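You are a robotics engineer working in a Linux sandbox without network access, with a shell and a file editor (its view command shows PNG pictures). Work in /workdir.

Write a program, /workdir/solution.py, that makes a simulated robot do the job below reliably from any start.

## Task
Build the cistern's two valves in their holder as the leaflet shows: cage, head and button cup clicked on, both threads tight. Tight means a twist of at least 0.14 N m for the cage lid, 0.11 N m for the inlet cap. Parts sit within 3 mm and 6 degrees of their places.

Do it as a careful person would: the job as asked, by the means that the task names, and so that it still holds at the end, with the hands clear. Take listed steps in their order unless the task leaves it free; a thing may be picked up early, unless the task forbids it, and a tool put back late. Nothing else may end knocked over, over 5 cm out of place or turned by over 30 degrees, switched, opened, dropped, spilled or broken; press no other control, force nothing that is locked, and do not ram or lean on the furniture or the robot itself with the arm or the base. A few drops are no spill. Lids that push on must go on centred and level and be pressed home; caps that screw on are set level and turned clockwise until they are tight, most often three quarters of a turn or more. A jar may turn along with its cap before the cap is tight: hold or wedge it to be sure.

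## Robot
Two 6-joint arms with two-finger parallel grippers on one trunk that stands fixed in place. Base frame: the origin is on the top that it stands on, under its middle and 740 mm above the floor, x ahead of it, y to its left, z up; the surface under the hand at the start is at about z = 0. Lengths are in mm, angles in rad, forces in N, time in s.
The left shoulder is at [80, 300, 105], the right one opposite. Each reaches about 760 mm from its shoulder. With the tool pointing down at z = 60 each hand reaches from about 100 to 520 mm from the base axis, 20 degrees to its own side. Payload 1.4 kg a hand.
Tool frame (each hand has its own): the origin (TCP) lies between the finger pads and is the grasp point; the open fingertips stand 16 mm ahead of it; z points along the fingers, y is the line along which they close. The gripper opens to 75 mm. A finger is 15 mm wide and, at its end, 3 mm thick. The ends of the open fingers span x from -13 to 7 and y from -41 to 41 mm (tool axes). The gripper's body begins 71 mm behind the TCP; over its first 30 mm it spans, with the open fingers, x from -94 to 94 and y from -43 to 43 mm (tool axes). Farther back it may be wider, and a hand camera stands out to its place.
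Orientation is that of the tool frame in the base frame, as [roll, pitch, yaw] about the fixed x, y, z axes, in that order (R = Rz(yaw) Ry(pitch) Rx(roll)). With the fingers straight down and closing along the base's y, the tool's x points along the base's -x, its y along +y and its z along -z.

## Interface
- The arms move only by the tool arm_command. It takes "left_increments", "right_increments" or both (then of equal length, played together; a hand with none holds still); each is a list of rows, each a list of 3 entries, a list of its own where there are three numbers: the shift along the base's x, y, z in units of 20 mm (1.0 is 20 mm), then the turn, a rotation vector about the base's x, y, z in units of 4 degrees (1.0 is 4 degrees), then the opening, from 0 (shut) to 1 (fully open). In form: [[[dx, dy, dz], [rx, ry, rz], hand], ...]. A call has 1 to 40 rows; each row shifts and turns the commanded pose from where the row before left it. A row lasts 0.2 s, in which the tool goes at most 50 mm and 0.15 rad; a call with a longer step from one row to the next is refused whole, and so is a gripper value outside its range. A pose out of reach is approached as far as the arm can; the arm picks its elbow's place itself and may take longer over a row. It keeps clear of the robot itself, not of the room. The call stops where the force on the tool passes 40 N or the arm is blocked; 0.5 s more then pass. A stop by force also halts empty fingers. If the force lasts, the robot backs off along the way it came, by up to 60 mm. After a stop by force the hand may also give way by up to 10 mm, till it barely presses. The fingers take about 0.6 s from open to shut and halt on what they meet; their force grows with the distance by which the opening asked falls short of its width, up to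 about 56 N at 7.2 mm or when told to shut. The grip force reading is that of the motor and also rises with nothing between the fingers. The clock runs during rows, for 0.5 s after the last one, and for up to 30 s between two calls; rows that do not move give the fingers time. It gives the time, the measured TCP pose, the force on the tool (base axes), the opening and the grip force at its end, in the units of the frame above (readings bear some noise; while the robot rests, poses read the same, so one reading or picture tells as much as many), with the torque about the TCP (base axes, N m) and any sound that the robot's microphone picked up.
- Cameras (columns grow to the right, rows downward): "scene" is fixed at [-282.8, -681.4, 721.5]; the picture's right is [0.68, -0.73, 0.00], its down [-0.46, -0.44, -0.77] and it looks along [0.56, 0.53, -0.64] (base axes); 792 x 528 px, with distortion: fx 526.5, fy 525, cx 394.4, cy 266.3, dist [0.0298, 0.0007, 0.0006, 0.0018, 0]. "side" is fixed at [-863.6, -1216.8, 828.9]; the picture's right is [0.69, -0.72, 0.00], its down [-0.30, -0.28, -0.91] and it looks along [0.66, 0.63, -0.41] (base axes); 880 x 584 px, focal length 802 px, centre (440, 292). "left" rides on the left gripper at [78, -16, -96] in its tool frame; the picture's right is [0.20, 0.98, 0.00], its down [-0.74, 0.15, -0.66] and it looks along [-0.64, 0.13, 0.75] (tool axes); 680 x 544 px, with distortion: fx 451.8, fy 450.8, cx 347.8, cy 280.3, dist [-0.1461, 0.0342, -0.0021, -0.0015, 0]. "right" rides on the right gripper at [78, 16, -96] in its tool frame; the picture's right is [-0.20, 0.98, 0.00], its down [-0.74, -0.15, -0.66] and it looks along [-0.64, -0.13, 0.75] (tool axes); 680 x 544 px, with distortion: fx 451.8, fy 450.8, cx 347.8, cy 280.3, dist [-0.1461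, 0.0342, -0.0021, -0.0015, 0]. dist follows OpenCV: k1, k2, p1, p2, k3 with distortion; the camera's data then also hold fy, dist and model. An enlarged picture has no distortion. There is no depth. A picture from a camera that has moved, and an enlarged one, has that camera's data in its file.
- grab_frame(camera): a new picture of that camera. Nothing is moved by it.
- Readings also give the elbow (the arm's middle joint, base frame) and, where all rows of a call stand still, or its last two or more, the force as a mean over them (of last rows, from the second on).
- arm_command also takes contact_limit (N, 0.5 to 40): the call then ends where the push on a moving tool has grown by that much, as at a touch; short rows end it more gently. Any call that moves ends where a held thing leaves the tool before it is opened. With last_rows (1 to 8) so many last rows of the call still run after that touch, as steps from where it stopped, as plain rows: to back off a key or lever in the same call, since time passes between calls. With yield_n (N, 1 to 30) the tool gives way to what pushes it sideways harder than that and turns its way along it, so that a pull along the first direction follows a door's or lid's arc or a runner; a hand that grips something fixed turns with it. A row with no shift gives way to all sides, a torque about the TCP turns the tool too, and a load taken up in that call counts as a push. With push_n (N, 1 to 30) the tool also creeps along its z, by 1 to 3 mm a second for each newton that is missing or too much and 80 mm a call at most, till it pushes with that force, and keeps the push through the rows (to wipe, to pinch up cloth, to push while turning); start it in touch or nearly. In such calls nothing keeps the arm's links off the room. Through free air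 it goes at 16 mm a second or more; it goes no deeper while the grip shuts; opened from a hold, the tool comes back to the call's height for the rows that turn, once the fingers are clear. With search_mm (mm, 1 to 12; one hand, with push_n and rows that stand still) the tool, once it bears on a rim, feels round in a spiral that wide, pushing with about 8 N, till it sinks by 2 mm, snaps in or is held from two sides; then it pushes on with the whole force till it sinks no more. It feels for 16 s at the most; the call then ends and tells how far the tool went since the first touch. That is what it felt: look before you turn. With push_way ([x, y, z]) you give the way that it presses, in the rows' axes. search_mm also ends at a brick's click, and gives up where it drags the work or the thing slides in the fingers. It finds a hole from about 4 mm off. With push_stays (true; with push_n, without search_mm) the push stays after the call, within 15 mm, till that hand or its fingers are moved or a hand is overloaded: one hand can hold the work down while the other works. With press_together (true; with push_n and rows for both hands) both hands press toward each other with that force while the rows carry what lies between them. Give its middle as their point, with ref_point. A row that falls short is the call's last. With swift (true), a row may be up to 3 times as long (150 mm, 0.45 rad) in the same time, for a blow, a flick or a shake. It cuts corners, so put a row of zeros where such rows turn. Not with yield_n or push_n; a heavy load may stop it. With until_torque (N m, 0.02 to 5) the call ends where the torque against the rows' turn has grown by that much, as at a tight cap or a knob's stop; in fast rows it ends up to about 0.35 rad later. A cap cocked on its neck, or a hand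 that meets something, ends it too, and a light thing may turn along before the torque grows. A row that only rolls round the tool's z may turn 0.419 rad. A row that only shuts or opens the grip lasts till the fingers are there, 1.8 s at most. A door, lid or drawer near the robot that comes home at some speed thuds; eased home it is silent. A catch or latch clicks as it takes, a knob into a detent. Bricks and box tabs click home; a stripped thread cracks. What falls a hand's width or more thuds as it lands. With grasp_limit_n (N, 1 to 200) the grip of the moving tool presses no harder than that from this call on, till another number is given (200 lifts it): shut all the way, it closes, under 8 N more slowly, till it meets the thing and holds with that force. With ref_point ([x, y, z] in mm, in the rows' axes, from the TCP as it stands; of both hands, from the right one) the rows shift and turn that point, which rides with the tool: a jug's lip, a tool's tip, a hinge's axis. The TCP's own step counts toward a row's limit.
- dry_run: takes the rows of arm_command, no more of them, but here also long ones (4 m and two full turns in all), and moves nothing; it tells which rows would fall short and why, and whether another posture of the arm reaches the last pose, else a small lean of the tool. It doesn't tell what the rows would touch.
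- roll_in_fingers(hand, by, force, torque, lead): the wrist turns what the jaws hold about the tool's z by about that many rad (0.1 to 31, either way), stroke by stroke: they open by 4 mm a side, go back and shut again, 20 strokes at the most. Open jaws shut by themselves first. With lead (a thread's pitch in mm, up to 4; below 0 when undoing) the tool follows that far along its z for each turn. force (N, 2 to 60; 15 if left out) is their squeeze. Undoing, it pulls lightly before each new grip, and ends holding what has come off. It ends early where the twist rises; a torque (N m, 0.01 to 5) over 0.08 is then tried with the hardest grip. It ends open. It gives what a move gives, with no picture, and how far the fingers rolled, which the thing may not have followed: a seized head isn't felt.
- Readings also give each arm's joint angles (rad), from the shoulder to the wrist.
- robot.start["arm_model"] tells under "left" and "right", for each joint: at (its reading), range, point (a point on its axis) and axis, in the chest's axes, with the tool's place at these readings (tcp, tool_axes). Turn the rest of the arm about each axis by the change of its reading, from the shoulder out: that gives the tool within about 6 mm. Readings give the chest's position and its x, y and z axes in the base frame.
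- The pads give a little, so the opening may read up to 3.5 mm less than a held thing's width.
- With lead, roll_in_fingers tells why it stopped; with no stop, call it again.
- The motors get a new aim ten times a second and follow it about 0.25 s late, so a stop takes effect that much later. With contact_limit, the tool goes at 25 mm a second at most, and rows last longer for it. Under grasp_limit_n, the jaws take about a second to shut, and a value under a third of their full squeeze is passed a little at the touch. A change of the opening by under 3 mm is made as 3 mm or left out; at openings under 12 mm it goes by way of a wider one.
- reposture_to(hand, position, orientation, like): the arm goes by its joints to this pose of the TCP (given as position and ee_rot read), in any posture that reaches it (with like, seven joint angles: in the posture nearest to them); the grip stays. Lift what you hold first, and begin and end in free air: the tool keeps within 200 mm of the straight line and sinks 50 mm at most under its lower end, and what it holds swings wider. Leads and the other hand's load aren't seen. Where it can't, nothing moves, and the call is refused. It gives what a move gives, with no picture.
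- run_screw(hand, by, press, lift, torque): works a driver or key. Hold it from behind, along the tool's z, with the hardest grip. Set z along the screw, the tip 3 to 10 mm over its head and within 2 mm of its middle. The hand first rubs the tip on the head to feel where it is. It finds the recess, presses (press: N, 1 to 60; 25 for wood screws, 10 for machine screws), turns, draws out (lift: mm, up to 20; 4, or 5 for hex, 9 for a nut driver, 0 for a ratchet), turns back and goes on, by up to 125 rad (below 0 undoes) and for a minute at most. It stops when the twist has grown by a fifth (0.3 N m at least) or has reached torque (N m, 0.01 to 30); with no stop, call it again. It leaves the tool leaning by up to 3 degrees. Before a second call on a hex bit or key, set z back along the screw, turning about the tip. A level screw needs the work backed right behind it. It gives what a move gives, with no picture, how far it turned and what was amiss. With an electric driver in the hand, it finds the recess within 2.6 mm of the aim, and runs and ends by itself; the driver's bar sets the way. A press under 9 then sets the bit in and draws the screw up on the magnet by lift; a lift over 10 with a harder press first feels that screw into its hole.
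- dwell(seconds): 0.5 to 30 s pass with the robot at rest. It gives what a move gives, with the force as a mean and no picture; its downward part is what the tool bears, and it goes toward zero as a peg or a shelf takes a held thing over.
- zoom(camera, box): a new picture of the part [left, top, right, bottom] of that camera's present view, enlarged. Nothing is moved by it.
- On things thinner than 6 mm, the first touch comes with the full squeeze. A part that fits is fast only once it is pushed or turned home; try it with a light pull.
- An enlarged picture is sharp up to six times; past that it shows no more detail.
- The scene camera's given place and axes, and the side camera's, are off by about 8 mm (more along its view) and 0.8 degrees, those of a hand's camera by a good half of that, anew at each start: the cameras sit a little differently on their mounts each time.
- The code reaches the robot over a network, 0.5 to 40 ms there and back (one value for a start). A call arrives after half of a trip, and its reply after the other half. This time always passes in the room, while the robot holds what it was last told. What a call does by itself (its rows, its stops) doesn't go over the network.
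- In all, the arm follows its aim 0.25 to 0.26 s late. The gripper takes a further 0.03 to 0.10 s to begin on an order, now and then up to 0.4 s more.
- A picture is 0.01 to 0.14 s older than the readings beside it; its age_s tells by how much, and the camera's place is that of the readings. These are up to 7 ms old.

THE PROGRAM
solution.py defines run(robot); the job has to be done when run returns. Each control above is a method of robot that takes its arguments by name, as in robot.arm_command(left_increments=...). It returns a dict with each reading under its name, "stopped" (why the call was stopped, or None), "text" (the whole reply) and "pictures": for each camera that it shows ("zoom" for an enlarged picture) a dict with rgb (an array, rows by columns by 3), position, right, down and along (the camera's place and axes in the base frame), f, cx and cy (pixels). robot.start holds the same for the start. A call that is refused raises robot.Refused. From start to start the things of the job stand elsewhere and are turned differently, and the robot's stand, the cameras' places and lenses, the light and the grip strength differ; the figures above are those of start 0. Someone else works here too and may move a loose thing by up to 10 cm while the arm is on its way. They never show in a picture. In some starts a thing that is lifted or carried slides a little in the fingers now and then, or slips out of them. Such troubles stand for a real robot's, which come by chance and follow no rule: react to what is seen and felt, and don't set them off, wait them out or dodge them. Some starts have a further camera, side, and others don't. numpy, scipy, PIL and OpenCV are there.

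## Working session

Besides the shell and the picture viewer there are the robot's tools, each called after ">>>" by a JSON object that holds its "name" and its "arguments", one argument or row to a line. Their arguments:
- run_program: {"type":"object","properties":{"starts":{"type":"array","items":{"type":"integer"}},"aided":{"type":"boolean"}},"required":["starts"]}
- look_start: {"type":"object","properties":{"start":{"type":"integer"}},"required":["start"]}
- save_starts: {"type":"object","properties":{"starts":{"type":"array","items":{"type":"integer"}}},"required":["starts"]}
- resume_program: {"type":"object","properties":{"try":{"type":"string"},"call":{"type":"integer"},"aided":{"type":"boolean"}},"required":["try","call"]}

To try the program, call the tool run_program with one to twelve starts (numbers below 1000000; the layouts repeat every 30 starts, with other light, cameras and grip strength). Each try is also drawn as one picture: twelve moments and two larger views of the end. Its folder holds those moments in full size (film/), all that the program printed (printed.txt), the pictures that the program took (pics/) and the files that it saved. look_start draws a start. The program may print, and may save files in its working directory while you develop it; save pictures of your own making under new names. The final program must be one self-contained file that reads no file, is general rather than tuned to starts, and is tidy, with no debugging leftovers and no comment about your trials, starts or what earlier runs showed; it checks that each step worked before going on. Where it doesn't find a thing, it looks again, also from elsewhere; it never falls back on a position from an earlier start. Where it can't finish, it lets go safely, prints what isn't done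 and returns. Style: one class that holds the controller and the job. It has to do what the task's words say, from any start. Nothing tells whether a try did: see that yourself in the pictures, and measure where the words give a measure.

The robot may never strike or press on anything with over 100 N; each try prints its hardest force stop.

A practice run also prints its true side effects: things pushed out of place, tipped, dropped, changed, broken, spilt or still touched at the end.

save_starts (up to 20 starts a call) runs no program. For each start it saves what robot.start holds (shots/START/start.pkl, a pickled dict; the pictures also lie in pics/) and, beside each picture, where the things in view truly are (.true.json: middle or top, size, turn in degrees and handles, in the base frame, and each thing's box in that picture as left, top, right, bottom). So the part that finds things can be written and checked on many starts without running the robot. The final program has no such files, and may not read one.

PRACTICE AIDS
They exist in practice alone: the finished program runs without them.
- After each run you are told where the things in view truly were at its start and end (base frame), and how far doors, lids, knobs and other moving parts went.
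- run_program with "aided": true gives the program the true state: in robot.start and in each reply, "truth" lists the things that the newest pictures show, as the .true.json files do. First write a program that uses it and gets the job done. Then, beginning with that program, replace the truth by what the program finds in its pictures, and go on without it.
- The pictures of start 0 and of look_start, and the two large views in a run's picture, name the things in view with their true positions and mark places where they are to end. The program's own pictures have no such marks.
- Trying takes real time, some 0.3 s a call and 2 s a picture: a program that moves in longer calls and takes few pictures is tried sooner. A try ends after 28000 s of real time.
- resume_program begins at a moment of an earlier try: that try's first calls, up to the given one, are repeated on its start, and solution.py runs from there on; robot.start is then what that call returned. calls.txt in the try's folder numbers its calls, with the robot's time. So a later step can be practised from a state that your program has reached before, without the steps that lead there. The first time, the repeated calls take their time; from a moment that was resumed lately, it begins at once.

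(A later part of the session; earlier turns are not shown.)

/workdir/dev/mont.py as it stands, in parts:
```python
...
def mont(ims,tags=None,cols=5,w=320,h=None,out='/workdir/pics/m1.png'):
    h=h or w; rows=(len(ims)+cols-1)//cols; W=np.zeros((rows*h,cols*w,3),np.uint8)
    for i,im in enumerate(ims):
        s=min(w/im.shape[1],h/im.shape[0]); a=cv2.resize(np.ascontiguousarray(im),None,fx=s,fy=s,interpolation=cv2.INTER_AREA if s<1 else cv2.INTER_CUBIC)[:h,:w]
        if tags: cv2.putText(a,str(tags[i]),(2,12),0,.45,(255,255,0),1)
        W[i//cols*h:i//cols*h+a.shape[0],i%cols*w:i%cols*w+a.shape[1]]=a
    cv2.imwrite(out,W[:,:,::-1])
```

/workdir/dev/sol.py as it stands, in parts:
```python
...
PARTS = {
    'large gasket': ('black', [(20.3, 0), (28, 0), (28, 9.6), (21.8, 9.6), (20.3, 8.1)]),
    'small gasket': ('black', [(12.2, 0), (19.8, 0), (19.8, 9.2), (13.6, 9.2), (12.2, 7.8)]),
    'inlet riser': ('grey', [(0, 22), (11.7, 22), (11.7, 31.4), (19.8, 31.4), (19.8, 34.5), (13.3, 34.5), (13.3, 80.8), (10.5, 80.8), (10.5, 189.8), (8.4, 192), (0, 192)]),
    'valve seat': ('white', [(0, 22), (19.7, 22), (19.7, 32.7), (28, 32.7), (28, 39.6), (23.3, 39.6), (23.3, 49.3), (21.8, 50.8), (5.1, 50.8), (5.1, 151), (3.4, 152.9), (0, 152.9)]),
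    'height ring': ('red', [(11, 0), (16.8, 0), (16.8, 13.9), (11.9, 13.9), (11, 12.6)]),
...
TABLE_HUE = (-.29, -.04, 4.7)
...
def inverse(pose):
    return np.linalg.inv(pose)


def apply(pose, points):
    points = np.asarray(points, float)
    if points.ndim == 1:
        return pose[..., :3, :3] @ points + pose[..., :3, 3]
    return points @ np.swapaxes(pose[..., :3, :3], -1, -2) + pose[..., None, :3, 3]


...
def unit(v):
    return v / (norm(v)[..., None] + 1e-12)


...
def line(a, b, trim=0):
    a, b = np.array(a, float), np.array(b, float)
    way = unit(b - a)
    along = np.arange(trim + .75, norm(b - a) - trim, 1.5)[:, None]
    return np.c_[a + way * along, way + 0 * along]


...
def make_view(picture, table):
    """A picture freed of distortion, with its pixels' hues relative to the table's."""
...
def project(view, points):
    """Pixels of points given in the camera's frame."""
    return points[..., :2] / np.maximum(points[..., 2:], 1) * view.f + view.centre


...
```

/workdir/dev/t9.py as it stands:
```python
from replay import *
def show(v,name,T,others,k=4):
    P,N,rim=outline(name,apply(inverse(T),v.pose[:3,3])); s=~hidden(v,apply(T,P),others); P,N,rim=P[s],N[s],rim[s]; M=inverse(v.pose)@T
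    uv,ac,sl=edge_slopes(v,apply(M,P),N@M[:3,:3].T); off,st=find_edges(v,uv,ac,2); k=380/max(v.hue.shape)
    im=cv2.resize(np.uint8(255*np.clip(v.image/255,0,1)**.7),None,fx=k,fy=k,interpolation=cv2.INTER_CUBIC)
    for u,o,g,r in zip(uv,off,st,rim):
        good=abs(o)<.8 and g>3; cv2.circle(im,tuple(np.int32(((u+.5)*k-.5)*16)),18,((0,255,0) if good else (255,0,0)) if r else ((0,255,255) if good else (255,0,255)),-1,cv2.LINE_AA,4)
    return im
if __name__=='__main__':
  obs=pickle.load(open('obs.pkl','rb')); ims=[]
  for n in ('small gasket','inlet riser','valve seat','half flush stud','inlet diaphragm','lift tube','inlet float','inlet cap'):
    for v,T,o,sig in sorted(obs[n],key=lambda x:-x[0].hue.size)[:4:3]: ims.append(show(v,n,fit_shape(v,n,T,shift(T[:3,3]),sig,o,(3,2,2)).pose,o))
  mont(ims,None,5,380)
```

View /workdir/start0/pics/000_scene.png

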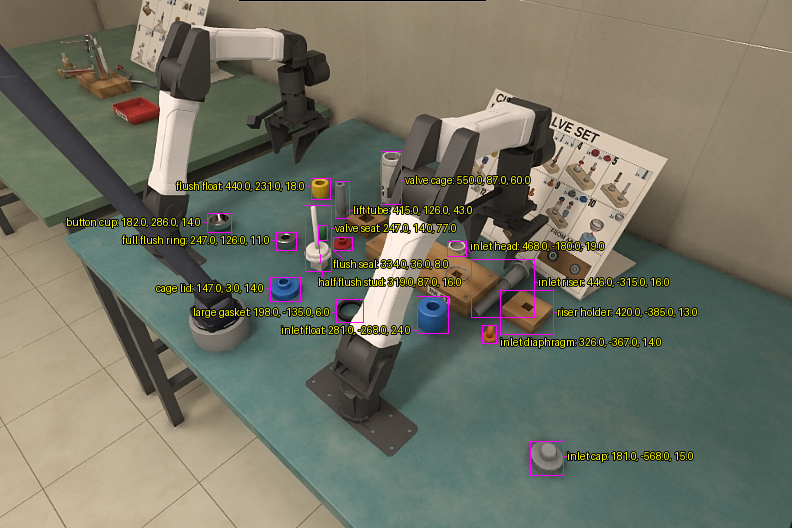

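```bash
cd /workdir; ls runs/005_start1/pics | head -50; ls runs/006_start1/pics | grep png | wc -l; ls pics; cat shots/0/pics/000_scene.true.json | head -c 1500; cat dev/mont.py
```

```text
000_left.json
000_left.png
000_right.json
000_right.png
000_scene.json
000_scene.png
000_side.json
000_side.png
001_zoom.json
001_zoom.png
002_zoom.json
002_zoom.png
003_zoom.json
003_zoom.png
004_zoom.json
004_zoom.png
005_zoom.json
005_zoom.png
006_zoom.json
006_zoom.png
007_zoom.json
007_zoom.png
008_zoom.json
008_zoom.png
009_zoom.json
009_zoom.png
010_zoom.json
010_zoom.png
011_zoom.json
011_zoom.png
012_zoom.json
012_zoom.png
013_zoom.json
013_zoom.png
014_zoom.json
014_zoom.png
015_zoom.json
015_zoom.png
016_zoom.json
016_zoom.png
62
m1.png
m2.png
{"time_s": 0.0, "things": [{"name": "large gasket", "centre": [198.0, -135.0, 6.0], "size": [56.0, 56.0, 11.0], "yaw": -62.0, "tilt": 0, "foot_top_z": [0.0, 11.0], "box": [336, 299, 363, 322]}, {"name": "valve seat", "centre": [247.0, 14.0, 77.0], "size": [56.0, 56.0, 153.0], "yaw": 14.0, "tilt": 0, "foot_top_z": [0.0, 153.0], "box": [305, 205, 331, 271]}, {"name": "flush seal", "centre": [334.0, 36.0, 8.0], "size": [42.0, 40.0, 16.0], "yaw": -93.0, "tilt": 0, "foot_top_z": [0.0, 16.0], "box": [333, 237, 352, 250]}, {"name": "lift tube", "centre": [415.0, 126.0, 43.0], "size": [34.0, 32.0, 86.0], "yaw": 67.0, "tilt": 0, "foot_top_z": [0.0, 86.0], "box": [335, 181, 349, 218]}, {"name": "flush float", "centre": [440.0, 231.0, 18.0], "size": [43.0, 43.0, 36.0], "yaw": -125.0, "tilt": 0, "foot_top_z": [0.0, 36.0], "box": [311, 178, 330, 199]}, {"name": "full flush ring", "centre": [247.0, 126.0, 11.0], "size": [42.0, 40.0, 22.0], "yaw": -36.0, "tilt": 0, "foot_top_z": [0.0, 22.0], "box": [276, 232, 296, 250]}, {"name": "half flush stud",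 "centre": [319.0, 87.0, 16.0], "size": [18.0, 18.0, 31.0], "yaw": 14.0, "tilt": 0, "foot_top_z": [0.0, 31.0], "box": [318, 225, 327, 240]}, {"name": "inlet riser", "centre": [446.0, -315.0, 16.0], "size": [40.0, 40.0, 192.0], "yaw": 94.0, "tilt": 94, "foot_top_z": [-18.0, 50.0], "box": [471, 259, 534, 317]}, {"name": "inlet float", "centre": [281.0, -268.0, 24.0], "size": [54.0, 54.0, 48.0], "yaw": -86.0, "tilt": 0, "foot_top_z": [0.0, 48.0], "boimport numpy as np, cv2, pickle, glob
def last(): return sorted(glob.glob('/workdir/runs/*'))[-1]
def mont(ims,tags=None,cols=5,w=320,h=None,out='/workdir/pics/m1.png'):
    h=h or w; rows=(len(ims)+cols-1)//cols; W=np.zeros((rows*h,cols*w,3),np.uint8)
    for i,im in enumerate(ims):
        s=min(w/im.shape[1],h/im.shape[0]); a=cv2.resize(np.ascontiguousarray(im),None,fx=s,fy=s,interpolation=cv2.INTER_AREA if s<1 else cv2.INTER_CUBIC)[:h,:w]
        if tags: cv2.putText(a,str(tags[i]),(2,12),0,.45,(255,255,0),1)
        W[i//cols*h:i//cols*h+a.shape[0],i%cols*w:i%cols*w+a.shape[1]]=a
    cv2.imwrite(out,W[:,:,::-1])
```

```bash
cd /workdir/dev; export OMP_NUM_THREADS=1; python -c "
from mont import *
for r in ['005_start1']:
    fs=sorted(glob.glob(f'/workdir/runs/{r}/pics/*.png')); print(len(fs))
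    mont([cv2.imread(f)[:,:,::-1] for f in fs],[f.split('/')[-1][:3] for f in fs],8,200,160)
"
```

```text
20
```

View /workdir/pics/m1.png

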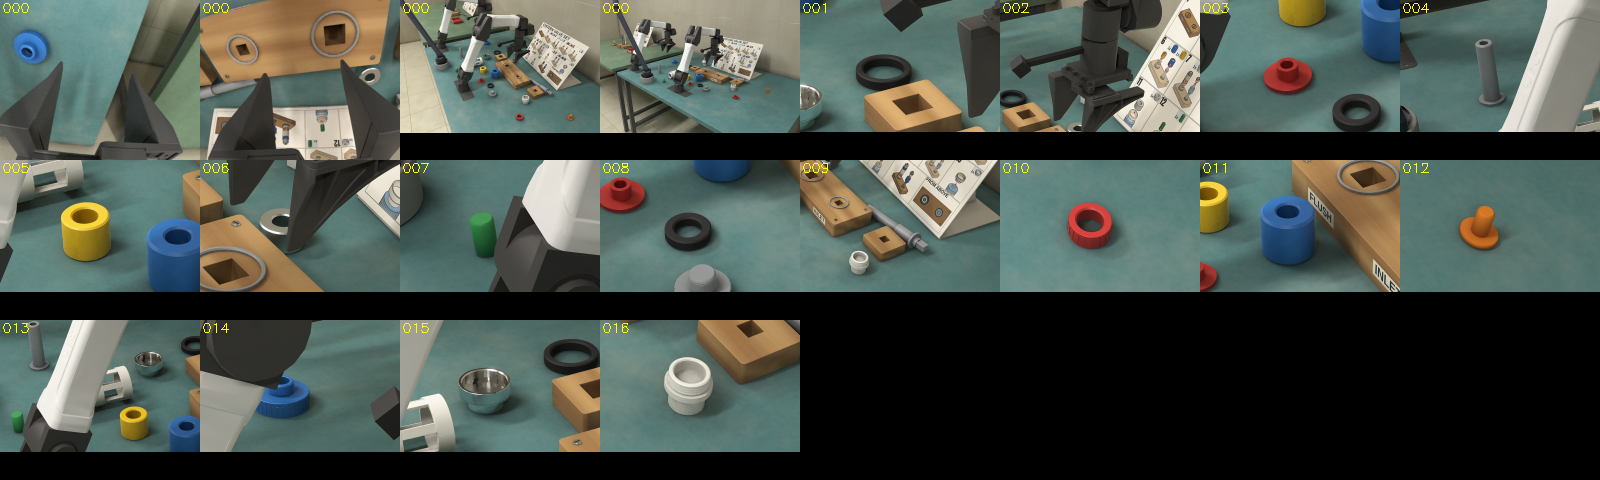

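```bash
cd /workdir/dev; export OMP_NUM_THREADS=1; python -c "
from mont import *
fs=[]
for r in ['003_start1','004_start1']:
    fs+=sorted(glob.glob(f'/workdir/runs/{r}/pics/*.png'))
print(len(fs))
mont([cv2.imread(f)[:,:,::-1] for f in fs],[f.split('/')[-3][:3]+f.split('/')[-1][:8] for f in fs],6,260,200)
"
```

```text
17
```

View /workdir/pics/m1.png

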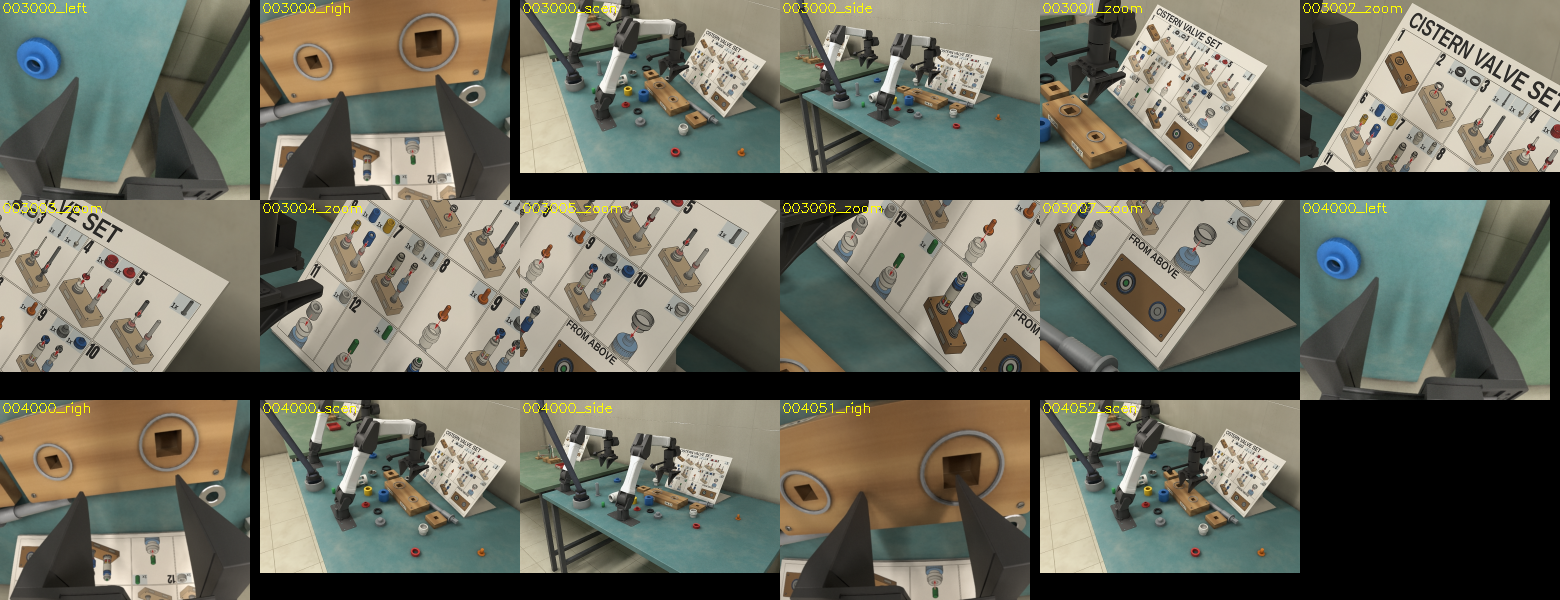

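```bash
cd /workdir/dev; export OMP_NUM_THREADS=1; python -c "
from mont import *
fs=[]
for r in ['006_start1']:
    fs+=sorted(glob.glob(f'/workdir/runs/{r}/pics/*.png'))
print(len(fs))
mont([cv2.imread(f)[:,:,::-1] for f in fs],[f.split('/')[-1][:8] for f in fs],10,160,128)
"
```

```text
62
```

View /workdir/pics/m1.png

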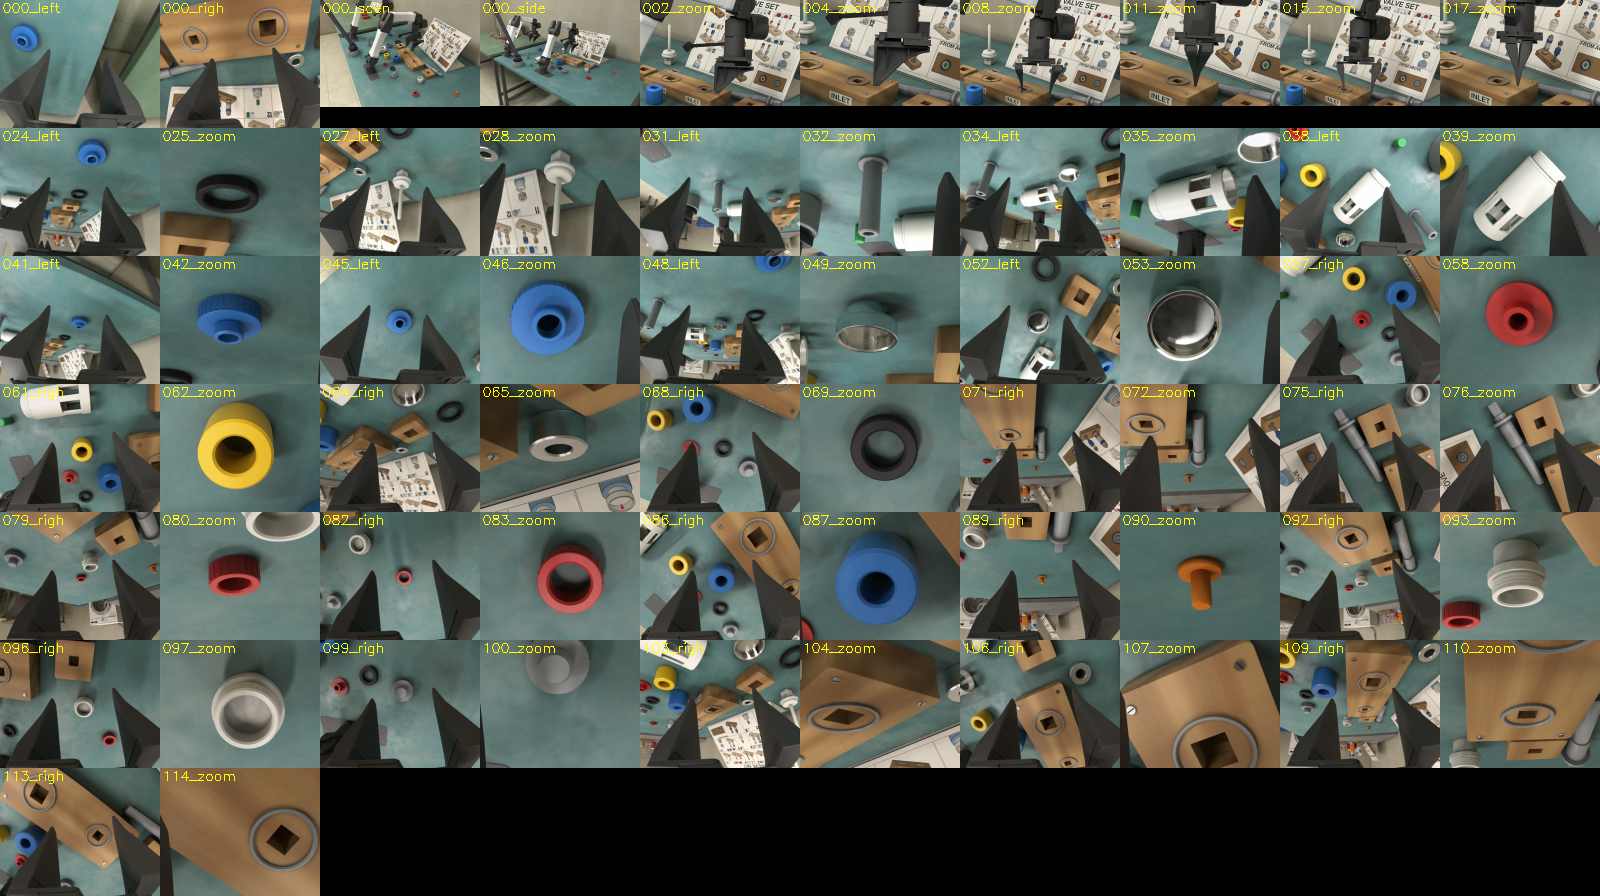

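```bash
cd /workdir; ls runs/009_start20 runs/008_start21; head -c 1200 runs/009_start20/calls.txt; echo; python - <<'E'
import pickle,glob
for f in glob.glob('/workdir/runs/009_start20/*.pkl')+glob.glob('/workdir/runs/008_start21/*.pkl'):
    if f.endswith('b.pkl'): continue
    d=pickle.load(open(f,'rb')); print(f,type(d),len(d)); 
    print(str(d[5])[:1800])
E
```

```text
runs/008_start21:
V.pkl
b.pkl
calls.txt
film
film.png
log.pkl
pics
printed.txt
solution.py

runs/009_start20:
calls.txt
film
film.png
out.txt
pics
printed.txt
solution.py
1 1.8 s arm_command
2 3.1 s arm_command
3 3.8 s arm_command
4 4.5 s arm_command
5 5.2 s arm_command
6 7.1 s arm_command
7 8.0 s arm_command
8 8.7 s arm_command
9 9.4 s arm_command
10 10.8 s arm_command
11 11.5 s arm_command
12 12.2 s arm_command
13 12.9 s arm_command
14 14.4 s arm_command
15 15.1 s arm_command
16 15.8 s arm_command
17 16.5 s arm_command
18 17.8 s arm_command
19 18.5 s arm_command
20 19.3 s arm_command
21 20.1 s arm_command
22 22.2 s arm_command
23 23.0 s arm_command
24 23.7 s arm_command
25 24.4 s arm_command
26 26.1 s arm_command
27 26.8 s arm_command
28 27.5 s arm_command
29 28.2 s arm_command
30 29.6 s arm_command
31 30.3 s arm_command
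32 31.0 s arm_command
33 31.7 s arm_command
34 33.2 s arm_command
35 33.9 s arm_command
36 34.6 s arm_command
37 35.5 s arm_command
38 36.8 s arm_command
39 37.5 s arm_command
40 38.2 s arm_command
41 39.0 s arm_command
42 40.3 s arm_command
43 42.2 s arm_command
44 44.1 s arm_command
45 45.4 s arm_command
46 47.3 s arm_command
47 49.2 s arm_command
48 50.5 s arm_command
49 52.4 s arm_command
50 54.4 s arm_command
51 56.5 s arm_command
52 58.4 s arm_command
53 60.3 s arm_command
54 61.6 s arm_command
55 63.5 s arm_command
56 65.4 
/workdir/runs/008_start21/V.pkl <class 'tuple'> 2Traceback (most recent call last):
  File "<stdin>", line 5, in <module>
IndexError: tuple index out of range
```

```bash
cd /workdir; cat dev/exp.py; ls runs/009_start20/*.py 2>/dev/null && tail -70 runs/009_start20/*.py
```

```text
import numpy as np, cv2, pickle
from kin import *
def project(p,X):
    X=np.atleast_2d(X)-p['position']; x=X@p['right'];y=X@p['down'];z=X@p['along']; x=x/z;y=y/z
    d=p.get('dist')
    if d is not None:
        r2=x*x+y*y; k=1+d[0]*r2+d[1]*r2*r2+d[4]*r2**3
        x,y=x*k+2*d[2]*x*y+d[3]*(r2+2*x*x),y*k+d[2]*(r2+2*y*y)+2*d[3]*x*y
    return np.c_[p['f']*x+p['cx'],p.get('fy',p['f'])*y+p['cy']]
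class Ctl:
    def __init__(s,robot):
        s.robot=robot; s.r=robot.start; s.cmd={h:read_pose(s.r,h) for h in BASE}; s.g={h:1.0 for h in BASE}
        s.he={}; s.log=[]
        for h in BASE:
            p=s.r['pictures'][h]; s.he[h]=np.linalg.inv(s.cmd[h])@pose(np.c_[p['right'],p['down'],p['along']],p['position'])
    def rows(s,h,Ts,g=None,**k):
        if g is not None: s.g[h]=g
        rows=[];A=s.cmd[h]
        for B in Ts:
            rows.append([list((B[:3,3]-A[:3,3])/20),list(Rot.from_matrix(B[:3,:3]@A[:3,:3].T).as_rotvec()/np.radians(4)),s.g[h]]);A=B
        for i in range(0,len(rows),40):
            s.r=s.robot.arm_command(**{h+'_increments':rows[i:i+40]},**k)
            if s.r['stopped'] or 'out of reach' in s.r['text']: print('STOP',s.r['stopped'],[l for l in s.r['text'].split('\n') if 'reach' in l])
        s.cmd[h]=A; return s.r
    def jmove(s,h,T):
        a,b=ik(h,s.cmd[h]),ik(h,T); n=2
        while True:
            Ts=[fk(h,a+(b-a)*u) for u in np.linspace(0,1,n)]
            if all(np.linalg.norm(A[:3,3]-B[:3,3])<35 and Rot.from_matrix(A[:3,:3]@B[:3,:3].T).magnitude()<.13 for A,B in zip(Ts,Ts[1:])): break
            n+=1
        return s.rows(h,Ts[1:]+[T])
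    def lin(s,h,T,step=20,g=None,**k):
        A=s.cmd[h]; d=T[:3,3]-A[:3,3]; w=Rot.from_matrix(T[:3,:3]@A[:3,:3].T).as_rotvec()
        n=int(max(np.linalg.norm(d)/step,np.linalg.norm(w)/.1))+1
        return s.rows(h,[pose(Rot.from_rotvec(w*u).as_matrix()@A[:3,:3],A[:3,3]+d*u) for u in np.arange(1,n+1)/n],g,**k)
    def snap(s,cam,tag='',box=None):
        r=s.robot.grab_frame(camera=cam) if box is None else s.robot.zoom(camera=cam,box=[int(v) for v in box])
        p=r['pictures'][cam if box is None else 'zoom']
        s.log.append(dict(cam=cam,tag=tag,pic=p,zoom=box is not None,r={k:v for k,v in s.r.items() if k not in('pictures','text','truth')},cmd={h:s.cmd[h].copy() for h in BASE},truth=r.get('truth')))
        return p
    def zoom_at(s,cam,p,X,size,tag=''):
        u=project(p,X)[0]; w=size*p['f']/((X-p['position'])@p['along'])/2; H,W=p['rgb'].shape[:2]
        if not(0<u[0]<W and 0<u[1]<H): return
        return s.snap(cam,tag,[max(0,u[0]-w),max(0,u[1]-w),min(W,u[0]+w),min(H,u[1]+w)])
    def save(s): pickle.dump(s.log,open('log.pkl','wb'))
runs/009_start20/solution.py
import sys; sys.path.insert(0,'/workdir/dev')
from exp import *
np.set_printoptions(precision=2,suppress=True,linewidth=200)
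def run(robot):
    c=Ctl(robot); h='right'; f=open('out.txt','w'); P=lambda *a:print(*a,file=f,flush=True); rng=np.random.default_rng(0)
    rq=lambda:ik(h,read_pose(c.r,h))
    def show(tag,T): 
        e=read_pose(c.r,h)[:3,3]-T[:3,3]; P(tag,np.degrees(rq()-ik(h,T)),e,np.linalg.norm(e).round(2))
    T0=pose(tool(-.1,.5),[400,-330,120]); c.lin(h,T0,g=0)
    for mode in ('int','band','dith'):
      for k in range(5):
        T=pose(tool(rng.uniform(-.6,.3),.5),np.array([400,-330,120])+rng.uniform(-25,25,3)); qt=ik(h,T); c.lin(h,T,step=10); show(mode+' 0',T); qc=qt.copy()
        for it in range(3 if mode!='dith' else 2):
            e=qt-rq()
            if mode=='int': qc=qc+e*(abs(e)>.001)
            if mode=='band':
                k2=abs(e)>.0012
                if it==0: qc=np.where(k2,qt+np.sign(e)*np.radians(.15),qc)
                else: qc=np.where(k2,np.where(np.sign(e)==np.sign(e0),qc+e*1.2,qt+np.sign(e)*np.radians(.1)),qc)
                e0=np.where(k2|(it==0),e,e0 if it else e)
            if mode=='dith':
                if it: qc=qc+e
                c.rows(h,[fk(h,qc+np.radians(a)*np.array([1,1,-1,1,1,1])) for a in (.8,-.65,.5,-.4,.3,-.2,0)])
            else: c.rows(h,[fk(h,qc)])
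            show(mode+' %d'%(it+1),T)
    def st(tag): P(tag,'cmd',c.cmd[h][:3,3],'read',c.r[h+'_position'],'F',c.r[h+'_ft_force'],c.r.get(h+'_mean force'),c.r['stopped'],c.r['t'])
    def dz(d,n=1,**k): 
        A=c.cmd[h]; c.rows(h,[pose(A[:3,:3],A[:3,3]+[0,0,d*(i+1)/n]) for i in range(n)],**k)
    c.lin(h,pose(tool(-.1,.5),[400,-330,45])); st('hover')
    for i in range(22): dz(-2.5); st('press')
    for i in range(8): dz(7); st('up')
    for lim in (2,4,8,15):
        c.lin(h,pose(tool(-.1,.5),[400,-330,45])); st('hover')
        dz(-50,25,contact_limit=lim); st('lim%g'%lim); P(c.r['text'][:600] if lim==4 else '')
        dz(0); st('zero'); c.cmd[h]=read_pose(c.r,h); dz(30,3); st('up30'); c.cmd[h]=read_pose(c.r,h)
    c.lin(h,pose(tool(-.1,.5),[400,-330,20])); st('hover')
    dz(0,20,push_n=15,push_way=[0,0,-1]); st('push'); P(c.r['text'][:900]); dz(0); st('zero'); c.cmd[h]=read_pose(c.r,h); dz(30,3); st('up30')
```

```bash
cd /workdir; cat runs/009_start20/out.txt | cut -c1-260 | sed -n 1,125p
```

```text
int 0 [ 0.42  0.21 -0.39  0.49  0.28  0.59] [0.11 2.05 0.37] 2.09
int 1 [-0.14 -0.1   0.14 -0.07 -0.17 -0.23] [-0.39 -0.45 -0.13] 0.61
int 2 [-0.12 -0.1   0.14 -0.08 -0.16 -0.21] [-0.39 -0.35 -0.13] 0.54
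int 3 [-0.1  -0.08  0.14 -0.1  -0.15 -0.19] [-0.29 -0.25 -0.23] 0.44
int 0 [ 0.02 -0.28  0.18 -0.09  0.06  0.25] [-0.54  0.17  0.73] 0.92
int 1 [-0.17 -0.1  -0.07  0.1   0.03 -0.08] [-0.24 -1.23  0.83] 1.5
int 2 [ 0.05 -0.01 -0.17  0.24 -0.   -0.2 ] [-0.24  0.17  0.73] 0.78
int 3 [ 0.3  -0.01 -0.02 -0.04  0.07 -0.01] [0.36 1.67 0.23] 1.72
int 0 [-0.08 -0.62  0.25  0.02 -0.19 -0.24] [-1.15 -0.09  2.26] 2.54
int 1 [0.09 0.15 0.11 0.09 0.06 0.34] [-0.85  0.71 -1.64] 1.98
int 2 [ 0.02  0.06  0.16 -0.28  0.08  0.21] [ 0.35  0.01 -0.94] 1.0
int 3 [ 0.02  0.09  0.12 -0.16 -0.   -0.04] [ 0.05  0.11 -1.04] 1.04
int 0 [ 0.13 -0.14 -0.26  0.26  0.34  0.09] [ 0.12 -0.18  1.82] 1.83
int 1 [ 0.18 -0.05  0.05  0.16  0.31  0.09] [-0.88  0.22 -0.28] 0.95
int 2 [-0.2  -0.05  0.08  0.12 -0.4   0.11] [-0.88  0.22 -0.28] 0.95
int 3 [-0.18 -0.05  0.12 -0.24 -0.31 -0.29] [ 0.42 -0.38 -0.08] 0.57
int 0 [-0.18 -0.77  0.83 -0.42 -0.03 -0.19] [-2.17 -0.79  0.17] 2.32
int 1 [ 0.05  0.45 -0.35  0.09  0.16 -0.03] [ 1.23 -0.39 -0.73] 1.48
int 2 [ 0.11  0.32 -0.22 -0.   -0.12  0.09] [ 1.13  0.91 -0.53] 1.55
int 3 [ 0.12  0.19 -0.17  0.19 -0.09  0.08] [ 0.13  1.01 -0.33] 1.08
band 0 [-0.05 -0.09 -0.08  0.21  0.19 -0.03] [-0.61 -0.83  0.74] 1.27
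band 1 [-0.21  0.08 -0.08  0.29 -0.21  0.04] [-0.81 -0.53 -0.36] 1.04
band 2 [-0.07  0.   -0.01 -0.06 -0.02 -0.28] [ 0.19 -0.53  0.14] 0.58
band 3 [ 0.06 -0.07 -0.03  0.04 -0.23 -0.06] [-0.01  0.97  0.44] 1.06
band 0 [ 0.1  -0.28  0.08  0.14  0.21  0.21] [-1.08  0.14  0.86] 1.39
band 1 [-0.01  0.01 -0.25  0.19  0.08 -0.24] [ 0.22 -0.46  1.16] 1.27
band 2 [-0.15 -0.04  0.15 -0.28 -0.2  -0.21] [ 0.52 -0.46 -0.24] 0.73
band 3 [-0.02  0.07 -0.15  0.3  -0.1   0.21] [-0.58  0.34  0.06] 0.68
band 0 [-0.11 -0.52 -0.24  0.35  0.06  0.14] [-0.52 -0.72  3.85] 3.96
band 1 [ 0.14  0.06 -0.21  0.37  0.14 -0.17] [-0.52  0.38  0.35] 0.74
band 2 [-0.33  0.09  0.22 -0.23 -0.32 -0.22] [-0.12 -1.22 -1.45] 1.9
band 3 [0.03 0.06 0.02 0.38 0.05 0.18] [-1.62  0.28 -0.95] 1.9
band 0 [-0.36 -0.3   0.27 -0.4  -0.42 -0.5 ] [ 0.13 -1.37  0.59] 1.49
band 1 [ 0.01  0.11 -0.13  0.16  0.05  0.04] [-0.07 -0.07 -0.11] 0.15
band 2 [-0.16  0.12 -0.21  0.2  -0.03 -0.11] [ 0.03 -0.97  0.19] 0.99
band 3 [ 0.16  0.12 -0.14 -0.17  0.01  0.01] [1.43 0.93 0.29] 1.73
band 0 [-0.11 -0.31  0.45  0.14  0.37  0.07] [-2.67 -1.7  -0.89] 3.29
band 1 [ 0.06 -0.13 -0.19  0.27  0.06  0.04] [-0.27  0.2   1.51] 1.55
band 2 [ 0.05  0.24 -0.22  0.05  0.04  0.04] [ 0.83  0.2  -0.19] 0.87
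band 3 [ 0.09  0.16 -0.11 -0.1   0.08  0.07] [ 0.93  0.4  -0.19] 1.03
dith 0 [-0.05  0.27 -0.18  0.25 -0.04 -0.24] [-0.19 -0.32 -0.8 ] 0.88
dith 1 [ 0.03  0.18 -0.29  0.28  0.    0.18] [0.21 0.28 0.3 ] 0.47
dith 2 [-0.2  -0.02 -0.15  0.34 -0.14 -0.43] [-0.79 -1.02  0.5 ] 1.38
dith 0 [-0.35 -0.01  0.07 -0.28 -0.43 -0.67] [ 0.59 -1.56  0.04] 1.67
dith 1 [-0.03 -0.07  0.04  0.18 -0.18 -0.11] [-0.91  0.34 -0.06] 0.98
dith 2 [-0.11 -0.02 -0.14  0.22  0.03  0.01] [-0.41 -0.76  0.64] 1.08
dith 0 [-0.05 -0.28 -0.06 -0.01  0.09 -0.27] [ 0.17 -0.75  2.03] 2.17
dith 1 [-0.22 -0.06 -0.13  0.25 -0.28 -0.22] [-0.53 -0.75  0.73] 1.18
dith 2 [ 0.51 -0.11  0.2  -0.09  0.61  0.41] [-0.33  1.65 -0.17] 1.69
dith 0 [ 0.2   0.24 -0.3  -0.09 -0.09  0.11] [1.87 1.19 0.59] 2.3
dith 1 [ 0.11  0.13 -0.23  0.28  0.02  0.18] [-0.03  0.69  0.29] 0.75
dith 2 [-0.08 -0.3   0.35 -0.29  0.14 -0.17] [-0.53 -0.91 -0.11] 1.05
dith 0 [ 0.25 -0.02 -0.34  0.44  0.33 -0.08] [-0.12  0.57  1.5 ] 1.61
dith 1 [ 0.07  0.25 -0.15  0.08  0.08  0.01] [ 0.38  0.17 -0.7 ] 0.82
dith 2 [ 0.01 -0.1  -0.03 -0.04  0.13  0.15] [ 0.28 -0.23  0.8 ] 0.88
hover cmd [ 400. -330.   45.] read [400.4, -330.2, 46.9] F [-0.3, 0.7, 1.2] None None 66.5
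press cmd [ 400.  -330.    42.5] read [399.6, -330.5, 44.7] F [-0.5, 0.1, 1.0] None None 67.2
press cmd [ 400. -330.   40.] read [399.6, -330.5, 43.5] F [-1.2, -0.4, 0.7] None None 68.0
press cmd [ 400.  -330.    37.5] read [399.9, -330.8, 40.3] F [-1.0, 0.1, 0.6] None None 68.7
press cmd [ 400. -330.   35.] read [399.7, -330.9, 38.5] F [-0.6, 0.2, 0.7] None None 69.4
press cmd [ 400.  -330.    32.5] read [399.9, -330.8, 35.7] F [0.4, -0.9, 1.2] None None 70.1
press cmd [ 400. -330.   30.] read [400.7, -331.0, 33.0] F [-0.9, 0.3, 0.9] None None 70.8
press cmd [ 400.  -330.    27.5] read [401.7, -331.0, 30.5] F [0.5, -0.3, 1.3] None None 71.5
press cmd [ 400. -330.   25.] read [400.0, -331.2, 27.1] F [2.7, -0.2, 0.0] None None 72.2
press cmd [ 400.  -330.    22.5] read [400.0, -330.9, 24.9] F [0.4, 0.0, 2.1] None None 72.9
press cmd [ 400. -330.   20.] read [400.3, -330.4, 22.4] F [1.8, -0.3, 1.8] None None 73.6
press cmd [ 400.  -330.    17.5] read [400.5, -330.8, 21.2] F [-1.9, 0.5, 3.3] None None 74.3
press cmd [ 400. -330.   15.] read [400.4, -330.5, 21.1] F [-2.1, 0.3, 4.9] None None 75.0
press cmd [ 400.  -330.    12.5] read [400.4, -331.0, 20.9] F [-3.1, 0.3, 6.7] None None 75.8
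press cmd [ 400. -330.   10.] read [400.4, -331.0, 20.7] F [-4.0, 0.4, 8.8] None None 76.5
press cmd [ 400.  -330.     7.5] read [400.4, -330.7, 20.3] F [-2.1, -0.6, 11.4] None None 77.2
press cmd [ 400. -330.    5.] read [400.4, -331.0, 20.1] F [-2.6, 0.3, 13.4] None None 77.9
press cmd [ 400.  -330.     2.5] read [400.3, -331.2, 20.0] F [-5.3, 0.1, 15.4] None None 78.6
press cmd [ 400. -330.    0.] read [400.3, -331.0, 19.9] F [-6.3, 0.9, 17.0] None None 79.3
press cmd [ 400.  -330.    -2.5] read [400.4, -330.2, 19.6] F [-7.1, -0.1, 21.2] None None 80.1
press cmd [ 400. -330.   -5.] read [400.1, -331.0, 19.5] F [-8.7, 0.7, 20.3] None None 80.8
press cmd [ 400.  -330.    -7.5] read [400.1, -331.0, 19.2] F [-9.1, 1.0, 23.6] None None 81.5
press cmd [ 400. -330.  -10.] read [400.0, -331.3, 19.1] F [-9.8, 0.6, 24.6] None None 82.2
up cmd [ 400. -330.   -3.] read [399.8, -331.8, 19.5] F [-10.5, 1.6, 16.1] None None 83.0
up cmd [ 400. -330.    4.] read [399.8, -331.6, 20.3] F [-5.6, 0.9, 11.1] None None 83.7
up cmd [ 400. -330.   11.] read [399.8, -331.7, 20.8] F [-6.0, 1.0, 5.8] None None 84.4
up cmd [ 400. -330.   18.] read [399.7, -331.8, 22.7] F [-3.0, 0.3, 0.2] None None 85.1
up cmd [ 400. -330.   25.] read [399.2, -332.0, 25.1] F [-0.5, -0.1, -0.5] None None 85.8
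up cmd [ 400. -330.   32.] read [399.1, -330.8, 29.6] F [2.4, 0.3, -1.7] None None 86.5
up cmd [ 400. -330.   39.] read [398.5, -331.8, 37.3] F [-0.6, 1.0, -0.6] None None 87.2
up cmd [ 400. -330.   46.] read [398.6, -331.5, 43.7] F [-0.3, 0.5, -1.4] None None 87.9
hover cmd [ 400. -330.   45.] read [398.6, -331.1, 43.6] F [0.6, -0.2, -0.6] None None 88.6
lim2 cmd [ 400. -330.   -5.] read [399.1, -331.2, 43.5] F [-0.8, 0.5, -0.1] None stopped in row 3 (right hand): the force on the tool changed by as much as was asked; the commanded pose now lies on the row's line, as far along as the tool got 89.7

zero cmd [ 400. -330.   -5.] read [399.9, -330.7, 43.7] F [1.3, -0.4, -0.4] [1.04, 0.02, 0.45] None 90.4
up30 cmd [ 399.9 -330.7   73.7] read [399.5, -329.7, 71.0] F [0.3, 0.3, -1.1] None None 91.5
hover cmd [ 400. -330.   45.] read [400.7, -329.4, 48.3] F [-0.2, -0.4, 1.5] None None 92.4
lim4 cmd [ 400. -330.   -5.] read [402.3, -330.2, 21.6] F [1.2, -0.2, 0.5] None stopped in row 15 (right hand): the force on the tool changed by as much as was asked; the commanded pose now lies on the row's line, as far along as the tool got 96.0
t: 96.0
left_position: [397.2, 296.8, 112.3]
left_ee_rot: [-3.138, -0.021, -3.141]
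left_ft_force: [-0.9, 0.1, 0.7]
left_moment: [-0.02, 0.01, 0.0]
left_width: 75.1
left_grip_force: 0.0
left_joint angles: [0.007, 0.447, 0.0, 1.33, 1.386, 1.567, 0.007]
left_elbow: [193.8, 299.2, 343.0]
right_position: [402.3, -330.2, 21.6]
right_ee_rot: [3.14, 0.506, 3.04]
right_ft_force: [1.2, -0.2, 0.5]
right_moment: [0.0, 0.05, 0.0]
right_width: 0.0
right_grip_force: 35.8
right_joint angles: [-0.087, 0.08, 0.0, 2.204, 0.351, 1.576, 0.012]
right_elbow: [101.1, -304.1, 368.2]
right joints allow a turn about the
zero cmd [ 400. -330.   -5.] read [402.3, -330.2, 21.6] F [0.1, -0.1, 0.1] [0.59, -0.08, 0.26] None 96.7
up30 cmd [ 402.3 -330.2   51.6] read [399.8, -330.6, 48.3] F [-0.2, 0.3, -0.9] None None 97.8
hover cmd [ 400. -330.   45.] read [401.3, -330.8, 49.3] F [0.5, 0.8, 0.3] None None 98.5
lim8 cmd [ 400. -330.   -5.] read [399.8, -330.2, 21.6] F [0.4, 0.4, 0.7] None stopped in row 20 (right hand): the force on the tool changed by as much as was asked; the commanded pose now lies on the row's line, as far along as the tool got 103.0

zero cmd [ 400. -330.   -5.] read [399.8, -330.2, 21.5] F [0.0, 1.2, 1.6] [0.05, 0.16, 0.68] None 103.7
up30 cmd [ 399.8 -330.2   51.5] read [399.8, -330.4, 48.8] F [0.5, 0.2, -1.4] None None 104.8
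hover cmd [ 400. -330.   45.] read [401.1, -328.9, 47.4] F [2.5, -0.6, 1.0] None None 105.5
lim15 cmd [ 400. -330.   -5.] read [399.0, -329.0, 21.5] F [-0.2, -0.1, 0.4] None stopped in row 22 (right hand): the force on the tool changed by as much as was asked; the commanded pose now lies on the row's line, as far along as the tool got 110.4

zero cmd [ 400. -330.   -5.] read [399.2, -329.4, 21.3] F [-1.6, 0.3, 0.7] [-1.97, 0.32, 0.9] None 111.1
up30 cmd [ 399.2 -329.4   51.3] read [401.9, -329.1, 48.1] F [0.3, 0.0, 0.4] None None 112.2
hover cmd [ 400. -330.   20.] read [400.9, -329.8, 23.8] F [0.4, -0.9, 1.1] None None 113.1
push cmd [ 400. -330.   20.] read [401.2, -329.6, 19.9] F [-5.1, 0.3, 16.4] [-4.21, 0.51, 14.74] None 117.6
```

```bash
cd /workdir; cat runs/006_start1/pics/076_zoom.json; echo; cat runs/006_start1/pics/075_right.json; echo; cat dev/refine2.py | head -60; export OMP_NUM_THREADS=1; cd dev; python - <<'E'
import json,glob,numpy as np
for n in range(30):
    T={}
    for f in glob.glob(f'/workdir/shots/{n}/pics/*.true.json'):
        for t in json.load(open(f))['things']: T[t['name']]=t
    if n==0: print(list(T))
    if n==1: print(T['inlet riser'])
E
```

```text
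{"position": [423.4, -570.0, 241.5], "right": [-0.8947, 0.4402, -0.0759], "down": [0.39, 0.8527, 0.3476], "along": [0.2177, 0.2814, -0.9346], "f": 499.0, "cx": 339.2, "cy": 276.0, "age_s": 0.122}
{"position": [423.4, -570.1, 241.5], "right": [-0.8946, 0.4402, -0.0758], "down": [0.3901, 0.8526, 0.3476], "along": [0.2176, 0.2814, -0.9346], "f": 451.8, "cx": 347.8, "cy": 280.3, "fy": 450.8, "dist": [-0.1461, 0.0342, -0.0021, -0.0015, 0], "model": "radial", "age_s": 0.136}
from refine import *
import kin, fing, warnings; warnings.simplefilter('ignore')
obs=pickle.load(open('obs.pkl','rb'))
cams,obj,*_=pickle.load(open('ba2.pkl','rb')); F,Ms=pickle.load(open('fing.pkl','rb')); HE={'left':Ms[2],'right':Ms[3]}
L=pickle.load(open('../runs/006_start1/log.pkl','rb'))[6:]; c=0
things=[SimpleNamespace(name=n,pose=T) for n,T in obj.items()]; Z={n:[] for n in PARTS}
for l in L:
    c+=not l['zoom']; v=make_view(l['pic'],np.array(TABLE_HUE)); h=l['cam']; v.pose=cams[c]; v.tool=v.pose@HE[h]; v.fingers=cv2.dilate(finger_mask(v,HE[h],75.),np.ones((int(v.f/45),)*2,np.uint8))>0
    for n in PARTS:
        if (l['tag'].startswith(n) if l['zoom'] else n in('large gasket','inlet riser')):
            f=fit_shape(v,n,obj[n],shift(obj[n][:3,3]),(.003,.003,.01,1,1,.3) if n not in('inlet riser','valve cage') else (.02,.02,.02,2,2,2),things)
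            if f and n in PEGS: f=ValveBuilder.best_spin(f,lambda p:fit_shape(v,n,p,shift(p[:3,3]),(.02,.02,.02,2,2,2),things))
            if f and f.rim>.4: Z[n].append((*crop(v,n,f.pose,things),(.004,.004,.02,1,1,.4)))
for n in PARTS: refine(n,obs[n]+Z[n]*2,5)
pickle.dump((PARTS,PEGS,Z),open('prof.pkl','wb'))
import t9; mont([t9.show(v,n,fit_shape(v,n,T,shift(T[:3,3]),sig,o,(3,2,2)).pose,o) for n in('large gasket','small gasket','inlet riser','valve seat','inlet cap') for v,T,o,sig in sorted(Z[n],key=lambda x:-x[0].f)[:2]],None,4,380)
['large gasket', 'valve seat', 'flush seal', 'lift tube', 'flush float', 'full flush ring', 'half flush stud', 'inlet riser', 'inlet float', 'inlet diaphragm', 'valve cage', 'cage lid', 'button cup', 'inlet head', 'inlet cap', 'riser holder']
{'name': 'inlet riser', 'centre': [475.0, -504.0, 16.0], 'size': [40.0, 40.0, 192.0], 'yaw': -174.0, 'tilt': 94, 'foot_top_z': [-10.0, 42.0]}
```

View /workdir/runs/006_start1/pics/076_zoom.png

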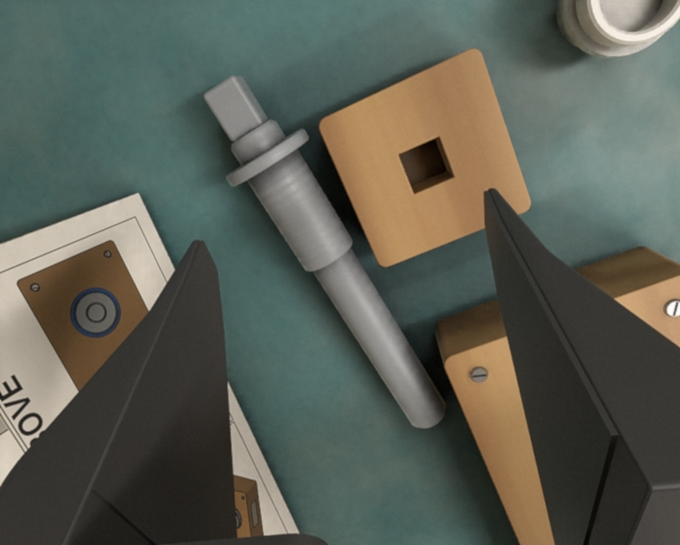

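```bash
cd /workdir/dev; export OMP_NUM_THREADS=1; python - <<'E'
from sol import *
import pickle
from mont import mont
cams,obj,*_=pickle.load(open('ba2.pkl','rb'))
L=pickle.load(open('../runs/006_start1/log.pkl','rb'))[6:]; c=0; ims=[]
T=obj['inlet riser']; print(T.round(3))
for l in L:
    c+=not l['zoom']
    if l['zoom'] and l['tag'].startswith('inlet riser'):
        v=make_view(l['pic'],np.array(TABLE_HUE)); C=cams[c]
        eye=apply(inverse(T),C[:3,3]); side=unit(np.array([-eye[1],eye[0],0]))
        s=7; z,r=np.meshgrid(np.arange(-15,205,1/s),np.arange(-30,30,1/s))
        P=r[...,None]*side+z[...,None]*np.array([0,0,1.])
        uv=project(v,apply(inverse(C)@T,P.reshape(-1,3))).reshape(*z.shape,2).astype(np.float32)
        im=cv2.remap(l['pic']['rgb'],uv,None,cv2.INTER_CUBIC)
        pr=np.array(PARTS['inlet riser'][1])
        for sg in(-1,1): cv2.polylines(im,[np.int32(np.c_[(pr[:,1]+15)*s,(sg*pr[:,0]+30)*s])],False,(255,0,255),1)
        for k in range(0,200,10): cv2.line(im,((k+15)*s,0),((k+15)*s,14),(255,255,0)); cv2.putText(im,str(k),((k+15)*s+2,24),0,.45,(255,255,0))
        ims.append(im); print(eye)
mont(ims,None,1,1540,420)
print(pickle.load(open('prof.pkl','rb'))[:2])
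E
```

```text
[[-9.94000e-01 -3.60000e-02 -1.00000e-01  4.84634e+02]
 [-1.02000e-01  6.00000e-02  9.93000e-01 -5.96982e+02]
 [-3.00000e-02  9.98000e-01 -6.30000e-02  2.05040e+01]
 [ 0.00000e+00  0.00000e+00  0.00000e+00  1.00000e+00]]
[  3.35437737 182.91908238 400.43691653]
[ 43.45053025 223.12786957  27.03549152]
({'large gasket': ('black', [(20.59, 0.0), (27.96, 0.0), (27.96, 9.36), (21.57, 9.36), (20.59, 8.28)]), 'small gasket': ('black', [(12.11, 0.0), (19.86, 0.0), (19.86, 8.94), (13.58, 8.94), (12.11, 7.9)]), 'inlet riser': ('grey', [(0.0, 22.06), (11.65, 22.06), (11.65, 31.38), (19.7, 31.38), (19.7, 34.59), (13.26, 34.59), (13.26, 80.76), (10.56, 80.76), (10.56, 189.81), (8.37, 191.94), (0.0, 191.94)]), 'valve seat': ('white', [(0.0, 21.88), (19.72, 21.88), (19.72, 32.89), (28.03, 32.89), (28.03, 39.75), (23.24, 39.75), (23.24, 49.33), (21.99, 50.68), (5.06, 50.68), (5.06, 150.95), (3.32, 152.81), (0.0, 152.81)]), 'height ring': ('red', [(11.01, 0.0), (16.81, 0.0), (16.81, 13.89), (11.92, 13.89), (11.01, 12.53)]), 'flush seal': ('red', [(5.43, 0.0), (20.91, 0.0), (20.91, 3.42), (9.31, 3.42), (9.31, 15.63), (6.0, 15.63), (5.43, 15.01)]), 'lift tube': ('grey', [(5.32, 0.0), (16.97, 0.0), (16.97, 3.29), (10.91, 3.29), (10.91, 84.26), (9.74, 85.7), (5.97, 85.7), (5.32, 85.04)]), 'inlet float': ('blue', [(11.3, 0.0), (25.5, 0.0), (27.0, 1.58), (27.0, 44.99), (24.56, 47.76), (12.99, 47.76), (11.3, 45.81)]), 'flush float': ('yellow', [(11.62, 0.0), (20.56, 0.0), (21.52, 1.0), (21.52, 33.95), (20.18, 35.75), (12.88, 35.75), (11.62, 34.02)]), 'inlet head': ('white', [(0.0, 0.0), (16.04, 0.0), (16.04, 19.61), (21.06, 19.61), (21.06, 25.66), (17.99, 25.66), (17.99, 36.62), (17.23, 37.68), (14.77, 37.68), (14.77, 23.73), (0.0, 23.73)]), 'valve cage': ('white', [(25.59, 0.0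), (28.02, 0.0), (28.02, 105.91), (23.64, 105.91), (23.64, 119.82), (20.91, 119.82), (20.91, 103.96), (25.59, 103.96)]), 'inlet diaphragm': ('orange', [(0.0, 0.0), (13.17, 0.0), (13.17, 3.8), (5.92, 3.8), (5.92, 24.94), (4.78, 26.12), (0.0, 26.12)]), 'inlet cap': ('grey', [(0.0, 0.0), (22.47, 0.0), (22.47, 15.08), (11.05, 15.08), (11.05, 27.99), (9.89, 29.71), (0.0, 29.71)]), 'cage lid': ('blue', [(8.92, 0.0), (28.06, 0.0), (28.06, 15.38), (12.92, 15.38), (12.92, 26.4), (11.83, 27.68), (8.92, 27.68)]), 'button cup': ('chrome', [(0.0, 0.0), (16.98, 0.0), (16.98, 13.38), (24.69, 13.38), (24.69, 26.69), (22.82, 26.69), (21.59, 25.43), (21.59, 14.81), (0.0, 14.81)]), 'full flush ring': ('chrome', [(9.51, 0.0), (20.31, 0.0), (20.89, 0.6), (20.89, 20.05), (19.69, 21.58), (10.6, 21.58), (9.51, 20.28)]), 'half flush stud': ('green', [(0.0, 0.0), (7.9, 0.0), (8.72, 0.88), (8.72, 29.2), (7.82, 30.38), (0.0, 30.38)])}, {'inlet riser': np.float64(7.749142164017295), 'valve seat': np.float64(12.97789971789415)})
```

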